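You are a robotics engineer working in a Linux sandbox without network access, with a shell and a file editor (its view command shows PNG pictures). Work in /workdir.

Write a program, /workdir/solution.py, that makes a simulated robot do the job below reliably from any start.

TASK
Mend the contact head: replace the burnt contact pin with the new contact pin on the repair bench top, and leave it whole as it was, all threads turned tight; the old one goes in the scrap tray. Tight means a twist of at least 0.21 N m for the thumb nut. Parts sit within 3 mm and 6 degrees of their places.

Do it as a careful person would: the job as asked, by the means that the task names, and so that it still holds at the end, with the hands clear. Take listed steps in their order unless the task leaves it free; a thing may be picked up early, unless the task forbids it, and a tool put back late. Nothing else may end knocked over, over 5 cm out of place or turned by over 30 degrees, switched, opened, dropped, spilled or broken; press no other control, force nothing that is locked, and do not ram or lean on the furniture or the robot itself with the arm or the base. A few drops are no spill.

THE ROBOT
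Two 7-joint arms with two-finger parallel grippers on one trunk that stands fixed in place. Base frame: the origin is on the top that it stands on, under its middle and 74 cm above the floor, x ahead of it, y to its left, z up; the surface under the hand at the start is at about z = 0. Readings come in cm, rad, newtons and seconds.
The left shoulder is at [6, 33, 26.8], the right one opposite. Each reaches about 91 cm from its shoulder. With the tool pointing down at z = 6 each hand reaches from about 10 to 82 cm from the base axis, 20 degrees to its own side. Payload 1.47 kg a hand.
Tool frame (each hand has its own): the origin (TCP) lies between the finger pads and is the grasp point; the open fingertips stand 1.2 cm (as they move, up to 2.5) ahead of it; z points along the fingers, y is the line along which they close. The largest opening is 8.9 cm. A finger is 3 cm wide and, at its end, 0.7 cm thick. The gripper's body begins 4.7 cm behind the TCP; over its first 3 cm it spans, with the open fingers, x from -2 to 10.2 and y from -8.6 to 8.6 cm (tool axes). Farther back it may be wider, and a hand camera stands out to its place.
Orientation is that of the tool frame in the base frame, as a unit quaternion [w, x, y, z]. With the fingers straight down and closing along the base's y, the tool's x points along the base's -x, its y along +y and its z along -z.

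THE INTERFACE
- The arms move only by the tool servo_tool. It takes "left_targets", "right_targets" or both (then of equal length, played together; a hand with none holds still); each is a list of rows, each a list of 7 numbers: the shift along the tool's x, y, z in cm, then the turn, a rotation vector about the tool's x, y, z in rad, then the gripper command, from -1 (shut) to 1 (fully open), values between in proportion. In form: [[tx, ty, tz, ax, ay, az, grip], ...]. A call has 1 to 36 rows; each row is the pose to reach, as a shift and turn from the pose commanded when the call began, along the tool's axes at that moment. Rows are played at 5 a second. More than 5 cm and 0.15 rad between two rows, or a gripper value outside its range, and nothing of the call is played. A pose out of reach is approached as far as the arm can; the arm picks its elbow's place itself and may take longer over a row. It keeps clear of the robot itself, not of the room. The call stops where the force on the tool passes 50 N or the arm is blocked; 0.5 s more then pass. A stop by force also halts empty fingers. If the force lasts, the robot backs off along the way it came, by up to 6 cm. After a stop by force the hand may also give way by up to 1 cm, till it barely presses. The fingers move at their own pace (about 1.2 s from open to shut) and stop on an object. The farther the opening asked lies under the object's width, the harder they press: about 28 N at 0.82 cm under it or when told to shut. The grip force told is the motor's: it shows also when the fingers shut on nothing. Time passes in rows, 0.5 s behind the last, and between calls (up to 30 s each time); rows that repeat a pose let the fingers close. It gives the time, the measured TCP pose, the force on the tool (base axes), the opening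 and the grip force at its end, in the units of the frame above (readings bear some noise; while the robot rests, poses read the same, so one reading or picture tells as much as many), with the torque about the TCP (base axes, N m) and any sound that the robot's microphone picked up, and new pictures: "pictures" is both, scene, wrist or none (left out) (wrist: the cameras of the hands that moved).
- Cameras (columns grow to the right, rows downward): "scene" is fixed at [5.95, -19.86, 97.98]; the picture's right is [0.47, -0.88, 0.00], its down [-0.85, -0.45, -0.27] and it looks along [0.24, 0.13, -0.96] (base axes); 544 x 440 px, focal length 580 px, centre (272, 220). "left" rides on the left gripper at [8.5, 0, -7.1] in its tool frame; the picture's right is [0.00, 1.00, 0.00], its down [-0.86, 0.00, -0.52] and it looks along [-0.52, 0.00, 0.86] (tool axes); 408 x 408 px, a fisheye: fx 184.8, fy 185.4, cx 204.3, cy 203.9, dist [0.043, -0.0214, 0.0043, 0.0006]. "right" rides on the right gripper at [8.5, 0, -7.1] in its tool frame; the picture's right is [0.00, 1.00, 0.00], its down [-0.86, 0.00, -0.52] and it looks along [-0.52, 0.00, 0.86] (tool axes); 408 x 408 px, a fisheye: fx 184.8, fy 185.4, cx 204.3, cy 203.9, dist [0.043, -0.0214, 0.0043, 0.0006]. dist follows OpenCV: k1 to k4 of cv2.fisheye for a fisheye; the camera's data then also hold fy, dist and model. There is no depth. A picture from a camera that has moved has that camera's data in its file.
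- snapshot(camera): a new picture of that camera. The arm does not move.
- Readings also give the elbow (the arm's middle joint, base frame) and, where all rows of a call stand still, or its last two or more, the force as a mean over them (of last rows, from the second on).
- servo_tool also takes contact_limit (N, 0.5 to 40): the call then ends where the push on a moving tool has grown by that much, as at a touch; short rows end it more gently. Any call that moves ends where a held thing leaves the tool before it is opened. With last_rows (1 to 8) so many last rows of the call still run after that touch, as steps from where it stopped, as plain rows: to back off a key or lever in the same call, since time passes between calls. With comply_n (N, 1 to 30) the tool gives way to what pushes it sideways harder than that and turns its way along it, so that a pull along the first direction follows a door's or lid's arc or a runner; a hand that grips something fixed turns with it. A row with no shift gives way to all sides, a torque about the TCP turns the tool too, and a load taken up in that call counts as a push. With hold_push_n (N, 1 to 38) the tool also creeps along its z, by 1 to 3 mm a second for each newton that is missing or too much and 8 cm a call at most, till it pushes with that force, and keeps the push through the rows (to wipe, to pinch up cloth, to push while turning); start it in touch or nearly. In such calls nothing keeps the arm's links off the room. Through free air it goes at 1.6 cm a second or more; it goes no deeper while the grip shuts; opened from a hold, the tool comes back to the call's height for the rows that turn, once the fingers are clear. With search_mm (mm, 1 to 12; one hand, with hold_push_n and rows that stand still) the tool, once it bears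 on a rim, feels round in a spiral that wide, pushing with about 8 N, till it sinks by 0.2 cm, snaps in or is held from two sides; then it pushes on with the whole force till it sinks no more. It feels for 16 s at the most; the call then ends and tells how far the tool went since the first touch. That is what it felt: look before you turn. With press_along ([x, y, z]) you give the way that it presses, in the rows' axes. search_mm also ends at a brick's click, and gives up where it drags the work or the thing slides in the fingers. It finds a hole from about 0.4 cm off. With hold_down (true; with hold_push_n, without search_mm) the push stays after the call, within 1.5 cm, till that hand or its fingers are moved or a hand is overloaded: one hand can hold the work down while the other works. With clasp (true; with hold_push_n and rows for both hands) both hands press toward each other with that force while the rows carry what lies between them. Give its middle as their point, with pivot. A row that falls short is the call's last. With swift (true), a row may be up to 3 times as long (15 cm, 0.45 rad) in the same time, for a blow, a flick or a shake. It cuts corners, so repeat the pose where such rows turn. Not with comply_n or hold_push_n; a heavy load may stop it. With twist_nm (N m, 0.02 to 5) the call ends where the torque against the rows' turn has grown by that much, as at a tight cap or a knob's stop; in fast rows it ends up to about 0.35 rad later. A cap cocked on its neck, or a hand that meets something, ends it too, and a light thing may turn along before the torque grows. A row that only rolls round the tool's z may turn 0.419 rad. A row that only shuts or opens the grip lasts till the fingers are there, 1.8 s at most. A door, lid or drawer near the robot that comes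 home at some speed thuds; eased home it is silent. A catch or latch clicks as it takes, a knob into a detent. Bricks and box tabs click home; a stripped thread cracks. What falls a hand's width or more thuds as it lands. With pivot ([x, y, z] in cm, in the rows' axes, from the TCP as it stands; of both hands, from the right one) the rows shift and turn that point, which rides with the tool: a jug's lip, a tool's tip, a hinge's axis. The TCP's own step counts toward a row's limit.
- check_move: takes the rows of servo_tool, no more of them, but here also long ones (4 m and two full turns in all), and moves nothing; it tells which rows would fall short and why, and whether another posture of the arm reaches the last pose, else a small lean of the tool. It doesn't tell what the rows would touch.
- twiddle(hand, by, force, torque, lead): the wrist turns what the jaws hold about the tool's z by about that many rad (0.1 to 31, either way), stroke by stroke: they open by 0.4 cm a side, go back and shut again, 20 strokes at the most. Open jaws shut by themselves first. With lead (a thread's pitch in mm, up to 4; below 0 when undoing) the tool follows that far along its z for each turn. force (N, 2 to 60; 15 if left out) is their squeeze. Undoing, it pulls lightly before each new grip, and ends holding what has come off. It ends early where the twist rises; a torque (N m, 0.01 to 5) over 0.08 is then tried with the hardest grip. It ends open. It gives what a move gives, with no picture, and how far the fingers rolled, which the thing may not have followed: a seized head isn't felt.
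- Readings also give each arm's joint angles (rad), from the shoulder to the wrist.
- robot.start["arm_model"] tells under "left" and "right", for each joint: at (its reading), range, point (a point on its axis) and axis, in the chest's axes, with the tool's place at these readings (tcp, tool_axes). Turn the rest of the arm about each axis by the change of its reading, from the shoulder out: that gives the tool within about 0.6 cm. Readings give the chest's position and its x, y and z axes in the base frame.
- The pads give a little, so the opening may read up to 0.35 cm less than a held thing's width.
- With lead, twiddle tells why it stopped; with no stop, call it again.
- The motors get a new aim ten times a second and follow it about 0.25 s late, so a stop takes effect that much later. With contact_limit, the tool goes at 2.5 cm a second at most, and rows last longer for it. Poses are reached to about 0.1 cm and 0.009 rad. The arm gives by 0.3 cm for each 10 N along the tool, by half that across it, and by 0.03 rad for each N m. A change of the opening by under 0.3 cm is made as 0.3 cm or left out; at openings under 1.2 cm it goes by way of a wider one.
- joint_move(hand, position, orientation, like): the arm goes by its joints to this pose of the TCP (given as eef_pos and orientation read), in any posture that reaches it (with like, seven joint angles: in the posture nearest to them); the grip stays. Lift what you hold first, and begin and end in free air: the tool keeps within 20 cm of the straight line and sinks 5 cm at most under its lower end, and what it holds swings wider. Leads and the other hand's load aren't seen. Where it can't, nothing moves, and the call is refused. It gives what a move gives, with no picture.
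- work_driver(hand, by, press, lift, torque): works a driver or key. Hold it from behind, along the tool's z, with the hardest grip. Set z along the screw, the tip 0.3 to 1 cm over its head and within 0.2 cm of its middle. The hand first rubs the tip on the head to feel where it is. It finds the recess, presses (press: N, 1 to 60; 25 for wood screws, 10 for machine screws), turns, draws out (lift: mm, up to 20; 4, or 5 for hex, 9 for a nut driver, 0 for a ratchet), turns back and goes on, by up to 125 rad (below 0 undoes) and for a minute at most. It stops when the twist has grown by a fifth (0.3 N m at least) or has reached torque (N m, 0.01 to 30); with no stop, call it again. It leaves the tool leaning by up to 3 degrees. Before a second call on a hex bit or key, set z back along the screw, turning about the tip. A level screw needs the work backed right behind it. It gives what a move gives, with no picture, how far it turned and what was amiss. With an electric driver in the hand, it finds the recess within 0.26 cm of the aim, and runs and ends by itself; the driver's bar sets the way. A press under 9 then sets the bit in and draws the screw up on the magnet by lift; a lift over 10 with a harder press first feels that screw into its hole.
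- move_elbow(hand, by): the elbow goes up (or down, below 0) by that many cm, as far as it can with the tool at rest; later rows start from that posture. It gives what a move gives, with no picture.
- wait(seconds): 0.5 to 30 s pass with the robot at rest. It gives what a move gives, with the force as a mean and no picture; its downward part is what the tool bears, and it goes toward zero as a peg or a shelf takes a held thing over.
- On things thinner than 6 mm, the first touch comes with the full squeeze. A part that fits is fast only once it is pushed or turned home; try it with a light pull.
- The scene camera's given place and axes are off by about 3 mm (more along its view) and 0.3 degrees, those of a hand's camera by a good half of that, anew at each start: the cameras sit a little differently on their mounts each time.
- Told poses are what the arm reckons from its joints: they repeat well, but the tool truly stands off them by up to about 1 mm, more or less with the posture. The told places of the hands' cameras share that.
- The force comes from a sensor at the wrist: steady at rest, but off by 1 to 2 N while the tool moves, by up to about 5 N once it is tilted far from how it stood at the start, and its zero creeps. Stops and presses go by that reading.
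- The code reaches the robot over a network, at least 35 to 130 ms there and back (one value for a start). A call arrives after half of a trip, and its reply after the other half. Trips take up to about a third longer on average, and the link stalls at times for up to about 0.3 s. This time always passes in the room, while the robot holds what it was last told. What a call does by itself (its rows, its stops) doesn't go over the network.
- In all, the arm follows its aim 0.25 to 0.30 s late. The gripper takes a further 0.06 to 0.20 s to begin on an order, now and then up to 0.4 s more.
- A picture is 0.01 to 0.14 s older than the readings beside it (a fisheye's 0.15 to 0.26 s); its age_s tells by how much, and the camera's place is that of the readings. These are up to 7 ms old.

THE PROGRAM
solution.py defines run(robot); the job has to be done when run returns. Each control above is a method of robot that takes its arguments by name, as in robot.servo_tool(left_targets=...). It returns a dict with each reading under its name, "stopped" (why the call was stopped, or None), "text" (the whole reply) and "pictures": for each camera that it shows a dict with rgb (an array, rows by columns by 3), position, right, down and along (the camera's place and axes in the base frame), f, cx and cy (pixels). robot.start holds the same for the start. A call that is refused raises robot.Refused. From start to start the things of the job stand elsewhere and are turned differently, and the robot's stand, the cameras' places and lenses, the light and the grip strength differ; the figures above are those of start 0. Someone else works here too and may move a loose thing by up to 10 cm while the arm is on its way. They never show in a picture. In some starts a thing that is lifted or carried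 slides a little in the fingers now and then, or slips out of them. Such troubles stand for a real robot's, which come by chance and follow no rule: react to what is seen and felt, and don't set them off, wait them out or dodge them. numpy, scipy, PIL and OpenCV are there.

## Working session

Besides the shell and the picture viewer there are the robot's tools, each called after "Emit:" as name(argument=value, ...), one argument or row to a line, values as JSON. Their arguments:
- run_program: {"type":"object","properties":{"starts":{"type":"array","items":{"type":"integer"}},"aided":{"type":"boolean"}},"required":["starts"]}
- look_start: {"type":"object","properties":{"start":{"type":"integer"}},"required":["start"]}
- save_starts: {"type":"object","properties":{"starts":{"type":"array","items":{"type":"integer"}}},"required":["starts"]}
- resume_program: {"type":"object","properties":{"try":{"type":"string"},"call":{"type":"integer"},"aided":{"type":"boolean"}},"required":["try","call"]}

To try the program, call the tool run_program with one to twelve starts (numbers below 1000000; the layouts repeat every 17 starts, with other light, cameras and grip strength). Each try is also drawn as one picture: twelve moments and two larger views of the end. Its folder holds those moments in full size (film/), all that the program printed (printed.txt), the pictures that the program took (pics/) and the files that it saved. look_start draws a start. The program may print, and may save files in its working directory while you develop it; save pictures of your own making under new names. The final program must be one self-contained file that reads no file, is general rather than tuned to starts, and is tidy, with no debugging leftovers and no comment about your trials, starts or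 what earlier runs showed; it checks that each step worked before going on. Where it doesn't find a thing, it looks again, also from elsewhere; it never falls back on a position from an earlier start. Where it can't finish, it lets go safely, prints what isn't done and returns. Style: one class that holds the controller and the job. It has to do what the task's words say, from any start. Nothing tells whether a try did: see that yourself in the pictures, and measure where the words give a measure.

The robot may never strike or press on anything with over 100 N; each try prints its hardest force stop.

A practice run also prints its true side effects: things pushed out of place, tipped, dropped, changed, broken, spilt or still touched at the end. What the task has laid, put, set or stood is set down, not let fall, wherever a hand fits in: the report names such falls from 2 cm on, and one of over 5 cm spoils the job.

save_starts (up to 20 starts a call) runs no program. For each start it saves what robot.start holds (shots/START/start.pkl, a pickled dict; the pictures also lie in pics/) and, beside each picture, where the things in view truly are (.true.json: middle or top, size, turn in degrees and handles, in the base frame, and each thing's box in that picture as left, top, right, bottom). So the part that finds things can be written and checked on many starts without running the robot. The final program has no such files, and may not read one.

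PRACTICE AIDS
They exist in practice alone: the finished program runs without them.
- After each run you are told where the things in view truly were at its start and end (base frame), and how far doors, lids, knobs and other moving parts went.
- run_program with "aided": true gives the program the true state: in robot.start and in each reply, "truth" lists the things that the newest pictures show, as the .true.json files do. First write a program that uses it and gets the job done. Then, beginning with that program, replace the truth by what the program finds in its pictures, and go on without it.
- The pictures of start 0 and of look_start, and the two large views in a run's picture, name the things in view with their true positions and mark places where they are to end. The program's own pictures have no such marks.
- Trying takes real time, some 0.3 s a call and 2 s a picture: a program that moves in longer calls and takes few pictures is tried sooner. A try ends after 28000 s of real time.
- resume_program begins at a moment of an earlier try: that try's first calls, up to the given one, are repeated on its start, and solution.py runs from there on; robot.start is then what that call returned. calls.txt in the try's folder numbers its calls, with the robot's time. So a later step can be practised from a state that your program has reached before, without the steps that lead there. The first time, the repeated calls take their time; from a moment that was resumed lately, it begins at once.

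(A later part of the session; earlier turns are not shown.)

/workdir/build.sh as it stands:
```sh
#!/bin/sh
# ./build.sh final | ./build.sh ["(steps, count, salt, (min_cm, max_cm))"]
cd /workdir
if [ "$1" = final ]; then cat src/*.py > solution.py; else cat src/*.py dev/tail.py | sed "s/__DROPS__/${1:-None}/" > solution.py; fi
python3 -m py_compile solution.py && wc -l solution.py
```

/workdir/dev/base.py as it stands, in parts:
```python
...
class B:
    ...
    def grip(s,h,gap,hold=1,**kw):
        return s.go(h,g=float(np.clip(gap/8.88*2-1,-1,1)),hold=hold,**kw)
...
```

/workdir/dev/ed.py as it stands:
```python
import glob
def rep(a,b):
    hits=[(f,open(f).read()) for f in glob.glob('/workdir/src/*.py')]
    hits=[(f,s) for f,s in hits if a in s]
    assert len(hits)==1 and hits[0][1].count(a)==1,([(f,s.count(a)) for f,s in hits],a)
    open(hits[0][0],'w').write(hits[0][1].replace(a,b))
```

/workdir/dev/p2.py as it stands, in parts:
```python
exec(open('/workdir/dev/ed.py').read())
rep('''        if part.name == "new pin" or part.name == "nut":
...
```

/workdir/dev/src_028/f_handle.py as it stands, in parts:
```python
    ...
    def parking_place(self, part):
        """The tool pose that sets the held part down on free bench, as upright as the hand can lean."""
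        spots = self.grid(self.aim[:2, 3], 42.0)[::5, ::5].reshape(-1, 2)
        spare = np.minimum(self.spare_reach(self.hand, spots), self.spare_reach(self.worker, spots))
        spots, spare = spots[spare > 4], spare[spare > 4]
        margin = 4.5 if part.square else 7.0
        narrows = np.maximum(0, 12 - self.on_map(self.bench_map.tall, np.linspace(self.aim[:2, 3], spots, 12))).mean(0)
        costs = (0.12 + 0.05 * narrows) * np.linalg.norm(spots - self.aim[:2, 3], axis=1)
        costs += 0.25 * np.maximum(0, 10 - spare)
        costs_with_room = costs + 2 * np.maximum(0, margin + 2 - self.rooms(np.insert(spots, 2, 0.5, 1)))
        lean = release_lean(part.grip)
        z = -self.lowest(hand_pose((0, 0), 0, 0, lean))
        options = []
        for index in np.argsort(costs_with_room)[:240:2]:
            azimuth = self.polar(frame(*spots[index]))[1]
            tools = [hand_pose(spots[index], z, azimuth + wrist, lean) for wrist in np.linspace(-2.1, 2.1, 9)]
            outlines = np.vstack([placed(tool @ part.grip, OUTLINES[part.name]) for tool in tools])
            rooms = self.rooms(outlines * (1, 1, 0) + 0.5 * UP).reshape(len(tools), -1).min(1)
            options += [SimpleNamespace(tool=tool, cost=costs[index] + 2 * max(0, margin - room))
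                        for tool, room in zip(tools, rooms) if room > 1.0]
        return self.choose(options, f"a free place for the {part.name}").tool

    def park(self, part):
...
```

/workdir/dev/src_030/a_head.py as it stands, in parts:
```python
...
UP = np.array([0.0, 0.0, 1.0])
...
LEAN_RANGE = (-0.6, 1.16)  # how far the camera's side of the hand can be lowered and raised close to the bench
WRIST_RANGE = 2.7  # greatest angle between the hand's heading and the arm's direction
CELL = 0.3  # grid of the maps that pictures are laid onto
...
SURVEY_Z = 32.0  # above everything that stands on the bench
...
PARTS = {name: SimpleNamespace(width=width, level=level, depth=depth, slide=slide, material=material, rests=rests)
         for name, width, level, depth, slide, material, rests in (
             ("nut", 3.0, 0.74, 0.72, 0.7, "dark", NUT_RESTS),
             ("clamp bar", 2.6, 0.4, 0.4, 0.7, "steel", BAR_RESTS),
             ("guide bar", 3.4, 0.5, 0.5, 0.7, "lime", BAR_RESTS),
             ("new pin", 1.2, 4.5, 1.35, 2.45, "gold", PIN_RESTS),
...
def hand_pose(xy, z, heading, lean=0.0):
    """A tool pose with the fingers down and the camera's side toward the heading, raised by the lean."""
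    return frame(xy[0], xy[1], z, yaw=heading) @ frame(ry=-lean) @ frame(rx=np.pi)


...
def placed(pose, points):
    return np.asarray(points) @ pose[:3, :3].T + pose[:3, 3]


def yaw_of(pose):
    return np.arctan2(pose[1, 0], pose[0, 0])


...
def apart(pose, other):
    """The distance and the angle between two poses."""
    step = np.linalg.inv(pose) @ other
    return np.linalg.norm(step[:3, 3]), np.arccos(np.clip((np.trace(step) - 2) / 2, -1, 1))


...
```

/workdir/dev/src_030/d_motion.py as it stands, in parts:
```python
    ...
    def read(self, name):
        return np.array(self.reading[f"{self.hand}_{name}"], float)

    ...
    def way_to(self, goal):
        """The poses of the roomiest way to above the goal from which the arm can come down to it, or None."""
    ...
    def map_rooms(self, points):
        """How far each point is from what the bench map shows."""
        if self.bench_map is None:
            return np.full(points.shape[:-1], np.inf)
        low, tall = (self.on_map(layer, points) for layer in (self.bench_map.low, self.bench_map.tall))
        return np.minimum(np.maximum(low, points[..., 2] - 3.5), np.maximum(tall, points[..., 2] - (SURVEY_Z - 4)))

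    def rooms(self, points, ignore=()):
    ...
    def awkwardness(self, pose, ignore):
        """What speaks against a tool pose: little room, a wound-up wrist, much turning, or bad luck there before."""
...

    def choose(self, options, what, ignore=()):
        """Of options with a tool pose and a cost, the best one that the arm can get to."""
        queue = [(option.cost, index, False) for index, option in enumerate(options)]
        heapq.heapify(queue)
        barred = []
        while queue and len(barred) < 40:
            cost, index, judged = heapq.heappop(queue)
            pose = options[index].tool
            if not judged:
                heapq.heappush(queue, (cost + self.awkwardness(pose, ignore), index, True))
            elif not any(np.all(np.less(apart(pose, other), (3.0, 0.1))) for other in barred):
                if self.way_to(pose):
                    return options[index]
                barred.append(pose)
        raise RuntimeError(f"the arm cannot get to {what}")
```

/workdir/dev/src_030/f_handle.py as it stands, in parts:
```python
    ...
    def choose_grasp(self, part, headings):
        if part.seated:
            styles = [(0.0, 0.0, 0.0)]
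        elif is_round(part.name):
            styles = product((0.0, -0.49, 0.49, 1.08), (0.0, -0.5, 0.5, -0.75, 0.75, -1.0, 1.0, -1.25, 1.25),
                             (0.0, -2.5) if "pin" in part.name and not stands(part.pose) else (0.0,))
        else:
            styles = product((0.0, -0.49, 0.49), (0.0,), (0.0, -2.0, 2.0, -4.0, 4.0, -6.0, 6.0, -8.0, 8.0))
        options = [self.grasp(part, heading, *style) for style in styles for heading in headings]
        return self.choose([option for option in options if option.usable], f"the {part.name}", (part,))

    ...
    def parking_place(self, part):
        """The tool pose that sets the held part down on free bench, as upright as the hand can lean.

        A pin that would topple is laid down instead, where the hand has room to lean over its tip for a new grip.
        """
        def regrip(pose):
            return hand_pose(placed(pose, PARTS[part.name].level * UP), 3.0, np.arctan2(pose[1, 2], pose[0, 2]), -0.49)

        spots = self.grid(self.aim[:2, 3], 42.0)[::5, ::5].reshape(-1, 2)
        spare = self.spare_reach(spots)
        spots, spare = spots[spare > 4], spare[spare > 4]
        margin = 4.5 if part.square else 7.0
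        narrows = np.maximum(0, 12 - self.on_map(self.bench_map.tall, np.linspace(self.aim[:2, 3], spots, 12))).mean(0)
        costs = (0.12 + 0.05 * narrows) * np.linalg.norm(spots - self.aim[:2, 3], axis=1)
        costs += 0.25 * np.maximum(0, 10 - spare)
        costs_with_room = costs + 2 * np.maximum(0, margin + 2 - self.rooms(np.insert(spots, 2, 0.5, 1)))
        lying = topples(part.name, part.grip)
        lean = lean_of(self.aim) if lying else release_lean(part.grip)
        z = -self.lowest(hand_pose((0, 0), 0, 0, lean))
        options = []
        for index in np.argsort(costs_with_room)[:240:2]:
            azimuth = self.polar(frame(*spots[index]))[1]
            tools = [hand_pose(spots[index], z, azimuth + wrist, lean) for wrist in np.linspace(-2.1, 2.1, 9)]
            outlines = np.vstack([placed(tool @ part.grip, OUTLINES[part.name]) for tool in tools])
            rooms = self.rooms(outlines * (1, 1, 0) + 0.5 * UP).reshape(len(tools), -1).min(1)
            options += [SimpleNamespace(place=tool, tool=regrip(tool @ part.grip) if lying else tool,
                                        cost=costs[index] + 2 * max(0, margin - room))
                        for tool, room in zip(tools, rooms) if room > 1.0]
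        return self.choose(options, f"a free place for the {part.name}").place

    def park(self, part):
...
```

Emit:
run_program(
  starts=[102,103,104,105,106,107,108,109,110,111,112,113],
  aided=false,
)

```text
start 102: the program ran to its end; ended at 803 s after 504 calls; force stops 0; side effects: none; picture: runs/030_start102/film.png
truly, at the start (base frame, cm): contact pin middle [24.0, -15.8, 6.3], turned -45.0 degrees; contact pin middle [26.0, -17.8, 6.3], turned -45.0 degrees; contact pin middle [45.5, -11.5, 3.1], turned -67.0 degrees; guide bar middle [26.0, -17.8, 6.1], turned -45.0 degrees; clamp bar middle [26.0, -17.8, 7.0], turned -45.0 degrees; thumb nut middle [20.6, -12.4, 8.1], turned -45.0 degrees; thumb nut middle [31.4, -23.2, 8.1], turned -45.0 degrees; burnt contact pin middle [28.0, -19.8, 6.3], turned -45.0 degrees; scrap tray top [19.0, 4.8, 0.4], turned -45.0 degrees; leaflet middle [55.3, 3.8, 13.3], turned -49.0 degrees; contact head body middle [26.0, -17.8, 4.6], turned -45.0 degrees; scrap tray middle [19.0, 4.8, 1.3], turned -45.0 degrees
truly, at the end (base frame, cm): contact pin middle [24.1, -15.8, 6.3], turned -45.0 degrees; contact pin middle [26.1, -17.8, 6.3], turned -45.0 degrees; contact pin middle [28.1, -19.7, 6.3], turned -66.0 degrees; guide bar middle [26.1, -17.8, 6.1], turned -45.0 degrees; clamp bar middle [26.1, -17.8, 7.0], turned -45.0 degrees; thumb nut middle [20.7, -12.5, 8.1], turned 33.0 degrees; thumb nut middle [31.4, -23.2, 8.1], turned -149.0 degrees; burnt contact pin middle [18.9, 4.9, 3.5], turned 0.0 degrees; scrap tray top [19.0, 4.8, 0.4], turned -45.0 degrees; contact head body middle [26.0, -17.8, 4.6], turned -45.0 degrees; scrap tray middle [19.0, 4.8, 1.3], turned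 -45.0 degrees; leaflet middle [55.3, 3.8, 13.3], turned -49.0 degrees
the contact head is mended

start 103: the program ran to its end; ended at 802 s after 497 calls; force stops 0; side effects: none; picture: runs/030_start103/film.png
truly, at the start (base frame, cm): contact pin middle [24.0, -15.8, 6.3], turned -45.0 degrees; contact pin middle [26.0, -17.8, 6.3], turned -45.0 degrees; contact pin middle [45.1, -17.3, 3.1], turned -164.0 degrees; guide bar middle [26.0, -17.8, 6.1], turned -45.0 degrees; clamp bar middle [26.0, -17.8, 7.0], turned -45.0 degrees; thumb nut middle [20.6, -12.4, 8.1], turned -45.0 degrees; thumb nut middle [31.4, -23.2, 8.1], turned -45.0 degrees; burnt contact pin middle [28.0, -19.8, 6.3], turned -45.0 degrees; scrap tray top [19.0, 4.8, 0.4], turned -45.0 degrees; leaflet middle [44.3, 6.0, 13.3], turned -50.0 degrees; contact head body middle [26.0, -17.8, 4.6], turned -45.0 degrees; scrap tray middle [19.0, 4.8, 1.3], turned -45.0 degrees
truly, at the end (base frame, cm): contact pin middle [24.1, -15.8, 6.3], turned -45.0 degrees; contact pin middle [26.0, -17.8, 6.3], turned -45.0 degrees; contact pin middle [39.0, -12.4, 3.1], turned 111.0 degrees; guide bar middle [54.7, -29.8, 0.5], turned -116.0 degrees; clamp bar middle [33.7, -38.8, 0.4], turned -162.0 degrees; thumb nut middle [29.7, -3.4, 0.8], turned -75.0 degrees; thumb nut middle [37.5, -29.2, 0.8], turned -118.0 degrees; burnt contact pin middle [18.9, 4.8, 3.5], turned 0.0 degrees; scrap tray top [19.0, 4.8, 0.4], turned -45.0 degrees; contact head body middle [26.0, -17.8, 4.6], turned -45.0 degrees; leaflet middle [44.3, 6.0, 13.3], turned -50.0 degrees; scrap tray middle [19.0, 4.8, 1.3], turned -45.0 degrees
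stopped: the new pin cannot be set upright
not done: fit the new pin; fit the guide bar; fit the clamp bar; screw the nut tight; screw the nut tight

start 104: the program ran to its end; ended at 817 s after 477 calls; force stops 0; side effects: none; picture: runs/030_start104/film.png
truly, at the start (base frame, cm): contact pin middle [20.8, 16.8, 6.3], turned -90.0 degrees; contact pin middle [20.8, 14.0, 6.3], turned -90.0 degrees; contact pin middle [19.0, -16.0, 3.1], turned 9.0 degrees; guide bar middle [20.8, 14.0, 6.1], turned -90.0 degrees; clamp bar middle [20.8, 14.0, 7.0], turned -90.0 degrees; thumb nut middle [20.8, 21.6, 8.1], turned -90.0 degrees; thumb nut middle [20.8, 6.4, 8.1], turned -90.0 degrees; burnt contact pin middle [20.8, 11.2, 6.3], turned -90.0 degrees; scrap tray top [31.8, 35.0, 0.4], turned -90.0 degrees; leaflet middle [56.1, 21.9, 13.3], turned -91.0 degrees; scrap tray middle [31.8, 35.0, 1.3], turned -90.0 degrees; contact head body middle [20.8, 14.0, 4.6], turned -90.0 degrees
truly, at the end (base frame, cm): contact pin middle [20.8, 16.8, 6.3], turned -90.0 degrees; contact pin middle [20.8, 14.0, 6.3], turned -90.0 degrees; contact pin middle [20.8, 11.2, 6.3], turned 32.0 degrees; guide bar middle [20.8, 14.1, 6.1], turned -90.0 degrees; clamp bar middle [20.8, 14.0, 7.0], turned -90.0 degrees; thumb nut middle [20.8, 21.6, 8.1], turned -6.0 degrees; thumb nut middle [20.8, 6.4, 8.1], turned 20.0 degrees; burnt contact pin middle [31.9, 35.0, 3.5], turned -11.0 degrees; scrap tray top [31.8, 35.0, 0.4], turned -90.0 degrees; contact head body middle [20.8, 14.0, 4.6], turned -90.0 degrees; scrap tray middle [31.8, 35.0, 1.3], turned -90.0 degrees; leaflet middle [56.1, 21.9, 13.3], turned -91.0 degrees
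the contact head is mended

start 105: the program ran to its end; ended at 828 s after 474 calls; force stops 0; side effects: none; picture: runs/030_start105/film.png
truly, at the start (base frame, cm): contact pin middle [20.8, 16.8, 6.3], turned -90.0 degrees; contact pin middle [20.8, 14.0, 6.3], turned -90.0 degrees; contact pin middle [20.1, -9.5, 3.1], turned 131.0 degrees; guide bar middle [20.8, 14.0, 6.1], turned -90.0 degrees; clamp bar middle [20.8, 14.0, 7.0], turned -90.0 degrees; thumb nut middle [20.8, 21.6, 8.1], turned -90.0 degrees; thumb nut middle [20.8, 6.4, 8.1], turned -90.0 degrees; burnt contact pin middle [20.8, 11.2, 6.3], turned -90.0 degrees; scrap tray top [31.8, 35.0, 0.4], turned -90.0 degrees; leaflet middle [51.5, 16.1, 13.3], turned -98.0 degrees; contact head body middle [20.8, 14.0, 4.6], turned -90.0 degrees; scrap tray middle [31.8, 35.0, 1.3], turned -90.0 degrees
truly, at the end (base frame, cm): contact pin middle [20.7, 16.8, 6.3], turned -90.0 degrees; contact pin middle [20.7, 14.0, 6.3], turned -90.0 degrees; contact pin middle [20.7, 11.2, 6.3], turned 153.0 degrees; guide bar middle [20.8, 14.0, 6.1], turned -90.0 degrees; clamp bar middle [20.7, 14.0, 7.0], turned -90.0 degrees; thumb nut middle [20.7, 21.6, 8.1], turned 25.0 degrees; thumb nut middle [20.7, 6.4, 8.1], turned -31.0 degrees; burnt contact pin middle [31.8, 35.0, 3.5], turned -22.0 degrees; scrap tray top [31.8, 35.0, 0.4], turned -90.0 degrees; contact head body middle [20.7, 14.0, 4.6], turned -90.0 degrees; scrap tray middle [31.8, 35.0, 1.3], turned -90.0 degrees; leaflet middle [51.5, 16.1, 13.3], turned -98.0 degrees
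the contact head is mended

start 106: the program ran to its end; ended at 785 s after 476 calls; force stops 0; side effects: none; picture: runs/030_start106/film.png
truly, at the start (base frame, cm): contact pin middle [26.6, 18.4, 6.3], turned -135.0 degrees; contact pin middle [24.6, 16.4, 6.3], turned -135.0 degrees; contact pin middle [18.8, -14.6, 3.1], turned -23.0 degrees; guide bar middle [24.6, 16.4, 6.1], turned -135.0 degrees; clamp bar middle [24.6, 16.4, 7.0], turned -135.0 degrees; thumb nut middle [30.0, 21.8, 8.1], turned -135.0 degrees; thumb nut middle [19.2, 11.0, 8.1], turned -135.0 degrees; burnt contact pin middle [22.6, 14.4, 6.3], turned -135.0 degrees; scrap tray top [47.2, 23.5, 0.4], turned -135.0 degrees; leaflet middle [54.8, 1.5, 13.3], turned -147.0 degrees; contact head body middle [24.6, 16.4, 4.6], turned -135.0 degrees; scrap tray middle [47.2, 23.5, 1.3], turned -135.0 degrees
truly, at the end (base frame, cm): contact pin middle [26.5, 18.5, 6.3], turned -135.0 degrees; contact pin middle [24.6, 16.5, 6.3], turned -135.0 degrees; contact pin middle [22.6, 14.5, 6.3], turned 23.0 degrees; guide bar middle [24.6, 16.4, 6.1], turned -135.0 degrees; clamp bar middle [24.6, 16.5, 7.0], turned -135.0 degrees; thumb nut middle [29.9, 21.9, 8.1], turned -72.0 degrees; thumb nut middle [19.2, 11.1, 8.1], turned -2.0 degrees; burnt contact pin middle [47.2, 23.4, 3.5], turned -113.0 degrees; scrap tray top [47.3, 23.5, 0.4], turned -135.0 degrees; contact head body middle [24.6, 16.5, 4.6], turned -135.0 degrees; scrap tray middle [47.3, 23.5, 1.3], turned -135.0 degrees; leaflet middle [54.8, 1.5, 13.3], turned -147.0 degrees
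the contact head is mended

start 107: the program ran to its end; ended at 778 s after 478 calls; force stops 0; side effects: none; picture: runs/030_start107/film.png
truly, at the start (base frame, cm): contact pin middle [24.0, -15.8, 6.3], turned -45.0 degrees; contact pin middle [26.0, -17.8, 6.3], turned -45.0 degrees; contact pin middle [40.8, -25.9, 3.1], turned -115.0 degrees; guide bar middle [26.0, -17.8, 6.1], turned -45.0 degrees; clamp bar middle [26.0, -17.8, 7.0], turned -45.0 degrees; thumb nut middle [20.6, -12.4, 8.1], turned -45.0 degrees; thumb nut middle [31.4, -23.2, 8.1], turned -45.0 degrees; burnt contact pin middle [28.0, -19.8, 6.3], turned -45.0 degrees; scrap tray top [19.0, 4.8, 0.4], turned -45.0 degrees; leaflet middle [54.2, -1.0, 13.3], turned -53.0 degrees; contact head body middle [26.0, -17.8, 4.6], turned -45.0 degrees; scrap tray middle [19.0, 4.8, 1.3], turned -45.0 degrees
truly, at the end (base frame, cm): contact pin middle [23.9, -15.9, 6.3], turned -44.0 degrees; contact pin middle [25.9, -17.9, 6.3], turned -45.0 degrees; contact pin middle [27.8, -19.9, 6.3], turned -91.0 degrees; guide bar middle [25.9, -17.8, 6.1], turned -45.0 degrees; clamp bar middle [25.9, -17.9, 7.0], turned -45.0 degrees; thumb nut middle [20.5, -12.5, 8.1], turned 7.0 degrees; thumb nut middle [31.2, -23.3, 8.1], turned -1.0 degrees; burnt contact pin middle [18.9, 4.9, 3.5], turned 0.0 degrees; scrap tray top [19.0, 4.8, 0.4], turned -45.0 degrees; contact head body middle [25.9, -17.9, 4.6], turned -45.0 degrees; scrap tray middle [19.0, 4.8, 1.3], turned -45.0 degrees; leaflet middle [54.2, -1.0, 13.3], turned -53.0 degrees
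the contact head is mended

start 108: the program ran to its end; ended at 771 s after 478 calls; force stops 0; side effects: none; picture: runs/030_start108/film.png
truly, at the start (base frame, cm): contact pin middle [20.8, 16.8, 6.3], turned -90.0 degrees; contact pin middle [20.8, 14.0, 6.3], turned -90.0 degrees; contact pin middle [31.1, 17.6, 3.1], turned 174.0 degrees; guide bar middle [20.8, 14.0, 6.1], turned -90.0 degrees; clamp bar middle [20.8, 14.0, 7.0], turned -90.0 degrees; thumb nut middle [20.8, 21.6, 8.1], turned -90.0 degrees; thumb nut middle [20.8, 6.4, 8.1], turned -90.0 degrees; burnt contact pin middle [20.8, 11.2, 6.3], turned -90.0 degrees; scrap tray top [31.8, 35.0, 0.4], turned -90.0 degrees; leaflet middle [54.5, 5.5, 13.3], turned -81.0 degrees; contact head body middle [20.8, 14.0, 4.6], turned -90.0 degrees; scrap tray middle [31.8, 35.0, 1.3], turned -90.0 degrees
truly, at the end (base frame, cm): contact pin middle [20.8, 16.8, 6.3], turned -90.0 degrees; contact pin middle [20.8, 14.0, 6.3], turned -90.0 degrees; contact pin middle [20.8, 11.2, 6.3], turned 129.0 degrees; guide bar middle [20.9, 13.9, 6.1], turned 90.0 degrees; clamp bar middle [20.8, 14.0, 7.0], turned -90.0 degrees; thumb nut middle [20.8, 21.6, 8.1], turned -8.0 degrees; thumb nut middle [20.8, 6.4, 8.1], turned -28.0 degrees; burnt contact pin middle [31.8, 34.9, 3.5], turned -22.0 degrees; scrap tray top [31.8, 35.0, 0.4], turned -90.0 degrees; contact head body middle [20.8, 14.0, 4.6], turned -90.0 degrees; scrap tray middle [31.8, 35.0, 1.3], turned -90.0 degrees; leaflet middle [54.5, 5.5, 13.3], turned -81.0 degrees
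the contact head is mended

start 109: the program ran to its end; ended at 834 s after 526 calls; force stops 0; side effects: none; picture: runs/030_start109/film.png
truly, at the start (base frame, cm): contact pin middle [17.0, -8.8, 6.3], turned -45.0 degrees; contact pin middle [18.9, -10.8, 6.3], turned -45.0 degrees; contact pin middle [33.0, -20.2, 3.1], turned 129.0 degrees; guide bar middle [18.9, -10.8, 6.1], turned -45.0 degrees; clamp bar middle [18.9, -10.8, 7.0], turned -45.0 degrees; thumb nut middle [13.6, -5.4, 8.1], turned -45.0 degrees; thumb nut middle [24.3, -16.1, 8.1], turned -45.0 degrees; burnt contact pin middle [20.9, -12.7, 6.3], turned -45.0 degrees; scrap tray top [11.9, 11.9, 0.4], turned -45.0 degrees; leaflet middle [44.1, 5.7, 13.3], turned -51.0 degrees; contact head body middle [18.9, -10.8, 4.6], turned -45.0 degrees
truly, at the end (base frame, cm): contact pin middle [17.0, -8.7, 6.3], turned -45.0 degrees; contact pin middle [19.0, -10.7, 6.3], turned -45.0 degrees; contact pin middle [21.0, -12.7, 6.3], turned 175.0 degrees; guide bar middle [19.0, -10.7, 6.1], turned -45.0 degrees; clamp bar middle [19.1, -10.7, 7.0], turned -45.0 degrees; thumb nut middle [13.6, -5.4, 8.1], turned -119.0 degrees; thumb nut middle [24.3, -16.1, 8.1], turned 64.0 degrees; burnt contact pin middle [11.9, 12.0, 3.5], turned -23.0 degrees; scrap tray top [11.9, 11.9, 0.4], turned -45.0 degrees; contact head body middle [19.0, -10.7, 4.6], turned -45.0 degrees; scrap tray middle [11.9, 11.9, 1.3], turned -45.0 degrees; leaflet middle [44.1, 5.7, 13.3], turned -51.0 degrees
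the contact head is mended

start 110: the program ran to its end; ended at 790 s after 493 calls; force stops 0; side effects: none; picture: runs/030_start110/film.png
truly, at the start (base frame, cm): contact pin middle [15.8, 11.8, 6.3], turned -90.0 degrees; contact pin middle [15.8, 9.0, 6.3], turned -90.0 degrees; contact pin middle [23.5, -22.7, 3.1], turned 78.0 degrees; guide bar middle [15.8, 9.0, 6.1], turned -90.0 degrees; clamp bar middle [15.8, 9.0, 7.0], turned -90.0 degrees; thumb nut middle [15.8, 16.6, 8.1], turned -90.0 degrees; thumb nut middle [15.8, 1.4, 8.1], turned -90.0 degrees; burnt contact pin middle [15.8, 6.2, 6.3], turned -90.0 degrees; scrap tray top [26.8, 30.0, 0.4], turned -90.0 degrees; leaflet middle [52.1, 1.2, 13.3], turned -90.0 degrees; scrap tray middle [26.8, 30.0, 1.3], turned -90.0 degrees; contact head body middle [15.8, 9.0, 4.6], turned -90.0 degrees
truly, at the end (base frame, cm): contact pin middle [15.9, 11.8, 6.3], turned -90.0 degrees; contact pin middle [15.9, 9.0, 6.3], turned -90.0 degrees; contact pin middle [15.8, 6.2, 6.3], turned 78.0 degrees; guide bar middle [15.9, 9.0, 6.1], turned -90.0 degrees; clamp bar middle [15.9, 9.0, 7.0], turned -90.0 degrees; thumb nut middle [15.9, 16.6, 8.1], turned -8.0 degrees; thumb nut middle [15.8, 1.4, 8.1], turned -85.0 degrees; burnt contact pin middle [27.0, 30.0, 3.5], turned -22.0 degrees; scrap tray top [26.8, 30.0, 0.4], turned -90.0 degrees; contact head body middle [15.8, 9.0, 4.6], turned -90.0 degrees; scrap tray middle [26.8, 30.0, 1.3], turned -90.0 degrees; leaflet middle [52.1, 1.2, 13.3], turned -90.0 degrees
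the contact head is mended

start 111: the program ran to its end; ended at 825 s after 513 calls; force stops 0; side effects: none; picture: runs/030_start111/film.png
truly, at the start (base frame, cm): contact pin middle [24.0, -15.8, 6.3], turned -45.0 degrees; contact pin middle [26.0, -17.8, 6.3], turned -45.0 degrees; contact pin middle [38.7, -12.2, 3.1], turned -84.0 degrees; guide bar middle [26.0, -17.8, 6.1], turned -45.0 degrees; clamp bar middle [26.0, -17.8, 7.0], turned -45.0 degrees; thumb nut middle [20.6, -12.4, 8.1], turned -45.0 degrees; thumb nut middle [31.4, -23.2, 8.1], turned -45.0 degrees; burnt contact pin middle [28.0, -19.8, 6.3], turned -45.0 degrees; scrap tray top [19.0, 4.8, 0.4], turned -45.0 degrees; leaflet middle [50.1, 2.4, 13.3], turned -47.0 degrees; contact head body middle [26.0, -17.8, 4.6], turned -45.0 degrees; scrap tray middle [19.0, 4.8, 1.3], turned -45.0 degrees
truly, at the end (base frame, cm): contact pin middle [24.1, -15.8, 6.3], turned -45.0 degrees; contact pin middle [26.1, -17.8, 6.3], turned -45.0 degrees; contact pin middle [28.1, -19.8, 6.3], turned -111.0 degrees; guide bar middle [26.1, -17.8, 6.1], turned -45.0 degrees; clamp bar middle [26.1, -17.8, 7.0], turned -45.0 degrees; thumb nut middle [20.7, -12.4, 8.1], turned -17.0 degrees; thumb nut middle [31.4, -23.2, 8.1], turned 28.0 degrees; burnt contact pin middle [18.9, 4.8, 3.5], turned 0.0 degrees; scrap tray top [19.0, 4.9, 0.4], turned -45.0 degrees; contact head body middle [26.1, -17.8, 4.6], turned -45.0 degrees; scrap tray middle [19.0, 4.9, 1.3], turned -45.0 degrees; leaflet middle [50.1, 2.4, 13.3], turned -47.0 degrees
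the contact head is mended

start 112: the program ran to its end; ended at 762 s after 468 calls; force stops 0; side effects: none; picture: runs/030_start112/film.png
truly, at the start (base frame, cm): contact pin middle [24.0, -15.8, 6.3], turned -45.0 degrees; contact pin middle [26.0, -17.8, 6.3], turned -45.0 degrees; contact pin middle [38.2, -14.9, 3.1], turned -25.0 degrees; guide bar middle [26.0, -17.8, 6.1], turned -45.0 degrees; clamp bar middle [26.0, -17.8, 7.0], turned -45.0 degrees; thumb nut middle [20.6, -12.4, 8.1], turned -45.0 degrees; thumb nut middle [31.4, -23.2, 8.1], turned -45.0 degrees; burnt contact pin middle [28.0, -19.8, 6.3], turned -45.0 degrees; scrap tray top [19.0, 4.8, 0.4], turned -45.0 degrees; leaflet middle [56.7, 2.1, 13.3], turned -44.0 degrees; contact head body middle [26.0, -17.8, 4.6], turned -45.0 degrees; scrap tray middle [19.0, 4.8, 1.3], turned -45.0 degrees
truly, at the end (base frame, cm): contact pin middle [24.0, -16.0, 6.3], turned -45.0 degrees; contact pin middle [26.0, -18.0, 6.3], turned -45.0 degrees; contact pin middle [27.9, -19.9, 6.3], turned -26.0 degrees; guide bar middle [26.0, -17.9, 6.1], turned -45.0 degrees; clamp bar middle [26.0, -18.0, 7.0], turned -45.0 degrees; thumb nut middle [20.6, -12.6, 8.1], turned 31.0 degrees; thumb nut middle [31.3, -23.3, 8.1], turned 4.0 degrees; burnt contact pin middle [18.7, 4.7, 3.5], turned 1.0 degrees; scrap tray top [19.0, 4.8, 0.4], turned -45.0 degrees; contact head body middle [25.9, -18.0, 4.6], turned -45.0 degrees; scrap tray middle [19.0, 4.8, 1.3], turned -45.0 degrees; leaflet middle [56.7, 2.1, 13.3], turned -44.0 degrees
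the contact head is mended

start 113: the program ran to its end; ended at 894 s after 525 calls; force stops 0; side effects: none; picture: runs/030_start113/film.png
truly, at the start (base frame, cm): contact pin middle [17.0, -8.8, 6.3], turned -45.0 degrees; contact pin middle [18.9, -10.8, 6.3], turned -45.0 degrees; contact pin middle [29.2, -25.2, 3.1], turned -7.0 degrees; guide bar middle [18.9, -10.8, 6.1], turned -45.0 degrees; clamp bar middle [18.9, -10.8, 7.0], turned -45.0 degrees; thumb nut middle [13.6, -5.4, 8.1], turned -45.0 degrees; thumb nut middle [24.3, -16.1, 8.1], turned -45.0 degrees; burnt contact pin middle [20.9, -12.7, 6.3], turned -45.0 degrees; scrap tray top [11.9, 11.9, 0.4], turned -45.0 degrees; leaflet middle [43.6, 0.0, 13.3], turned -31.0 degrees; contact head body middle [18.9, -10.8, 4.6], turned -45.0 degrees; scrap tray middle [11.9, 11.9, 1.3], turned -45.0 degrees
truly, at the end (base frame, cm): contact pin middle [16.9, -8.9, 6.3], turned -45.0 degrees; contact pin middle [18.9, -10.9, 6.3], turned -45.0 degrees; contact pin middle [20.9, -12.9, 6.3], turned 34.0 degrees; guide bar middle [19.0, -10.8, 6.1], turned -45.0 degrees; clamp bar middle [19.0, -10.8, 7.0], turned -45.0 degrees; thumb nut middle [13.5, -5.6, 8.1], turned 34.0 degrees; thumb nut middle [24.3, -16.2, 8.1], turned 87.0 degrees; burnt contact pin middle [11.9, 11.8, 3.5], turned -22.0 degrees; scrap tray top [11.9, 11.9, 0.4], turned -45.0 degrees; contact head body middle [18.9, -10.9, 4.6], turned -45.0 degrees; leaflet middle [43.6, 0.0, 13.3], turned -31.0 degrees; scrap tray middle [11.9, 11.9, 1.3], turned -45.0 degrees
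the guide bar slipped out of the fingers; trying again
the contact head is mended
```

View /workdir/runs/030_start103/film.png

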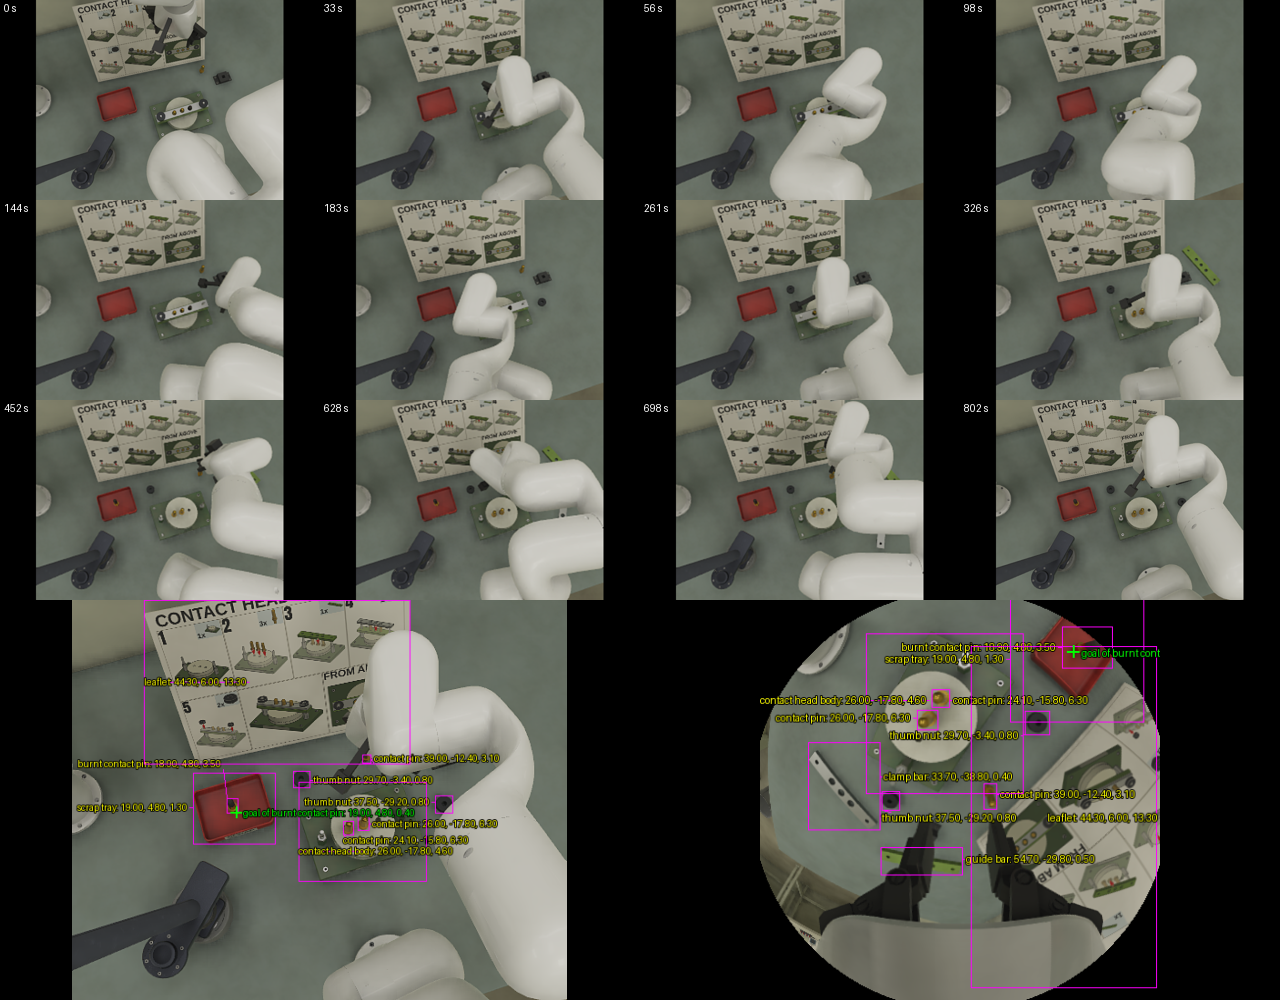

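```bash
cd /workdir && ls runs/030_start103/pics | wc -l; ls runs/030_start103/pics | tail -5; for r in 029_start1 027_start1 026_start1 025_start1 025_start18 026_start18 027_start18; do [ -f runs/$r/trace.txt ] && echo $r && awk '/carry new pin/{p=1} p' runs/$r/trace.txt | grep -m2 "grasp \["; done; ./build.sh
```

```text
116
535_right.png
541_right.json
541_right.png
547_right.json
547_right.png
029_start1
      grasp [0.49 0.   0.  ] heading 112 cost 1.7 False awk 0.4
      grasp [-0.49  1.    0.  ] heading -53 cost 2.5 False awk 0.9
027_start1
      grasp [-0.49  1.    0.  ] heading 23 cost 2.3 False awk 2.1
      grasp [-0.49  1.    0.  ] heading 3 cost 2.5 False awk 0.4
025_start18
      grasp [0. 0. 0.] heading -113 cost 0.0 True awk 0.9
      grasp [0. 0. 0.] heading 94 cost 0.8 True awk 0.2
1652 solution.py
```

```bash
cd /workdir && python3 - <<'EOF'
exec(open('/workdir/dev/ed.py').read())
rep('''        """How far each point is from what the bench map shows."""
''','''        """How far each point is from what the bench map shows; bulky things are taken to be widest at their foot."""
''')
rep('''        return np.minimum(np.maximum(low, points[..., 2] - 3.5), np.maximum(tall, points[..., 2] - (SURVEY_Z - 4)))
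''','''        z = points[..., 2]
        return np.minimum(np.maximum(low, z - 3.5), np.maximum(tall + 0.15 * z, z - (SURVEY_Z - 4)))
''')
rep('''    def choose(self, options, what, ignore=()):
        """Of options with a tool pose and a cost, the best one that the arm can get to."""
''','''    def choose(self, options, what, ignore=(), sequel=None):
        """Of options with a tool pose and a cost, the best one that the arm can get to.

        The sequel gives, for a tool pose, another one that the hand will need after it.
        """
''')
rep('''            pose = options[index].tool
            if not judged:
                heapq.heappush(queue, (cost + self.awkwardness(pose, ignore), index, True))
            elif not any(np.all(np.less(apart(pose, other), (3.0, 0.1))) for other in barred):
                if self.way_to(pose):
                    return options[index]
                barred.append(pose)
''','''            tool = options[index].tool
            poses = [tool, sequel(tool)] if sequel else [tool]
            if not judged:
                heapq.heappush(queue, (cost + sum(self.awkwardness(pose, ignore) for pose in poses), index, True))
            elif not any(np.all(np.less(apart(tool, other), (3.0, 0.1))) for other in barred):
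                if all(map(self.way_to, poses)):
                    return options[index]
                barred.append(tool)
''')
rep('''        A pin that would topple is laid down instead, where the hand has room to lean over its tip for a new grip.
        """
        def regrip(pose):
            return hand_pose(placed(pose, PARTS[part.name].level * UP), 3.0, np.arctan2(pose[1, 2], pose[0, 2]), -0.49)
''','''        A part that is held badly goes where there is room for a better grip. A pin that would topple is laid down,
        to be taken again with the hand leaning over its tip.
        """
        def regrip(tool):
            pose = tool @ part.grip
            spot = placed(pose, PARTS[part.name].level * UP)
            if lying:
                return hand_pose(spot, 3.0, np.arctan2(pose[1, 2], pose[0, 2]), -SLANT)
            return hand_pose(spot, 3.0, yaw_of(tool))
''')
rep('''            options += [SimpleNamespace(place=tool, tool=regrip(tool @ part.grip) if lying else tool,
                                        cost=costs[index] + 2 * max(0, margin - room))
                        for tool, room in zip(tools, rooms) if room > 1.0]
        return self.choose(options, f"a free place for the {part.name}").place
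''','''            options += [SimpleNamespace(tool=tool, cost=costs[index] + 2 * max(0, margin - room))
                        for tool, room in zip(tools, rooms) if room > 1.0]
        return self.choose(options, f"a free place for the {part.name}", sequel=None if part.square else regrip).tool
''')
rep('''WRIST_RANGE = 2.7''','''SLANT = 0.49  # the lean of a grip from which a lying part can be turned upright
WRIST_RANGE = 2.7''')
rep('product((0.0, -0.49, 0.49, 1.08),','product((0.0, -SLANT, SLANT, 1.08),')
rep('product((0.0, -0.49, 0.49), (0.0,),','product((0.0, -SLANT, SLANT), (0.0,),')
EOF
./build.sh; cp -r src dev/src_031
```

```text
1662 solution.py
```

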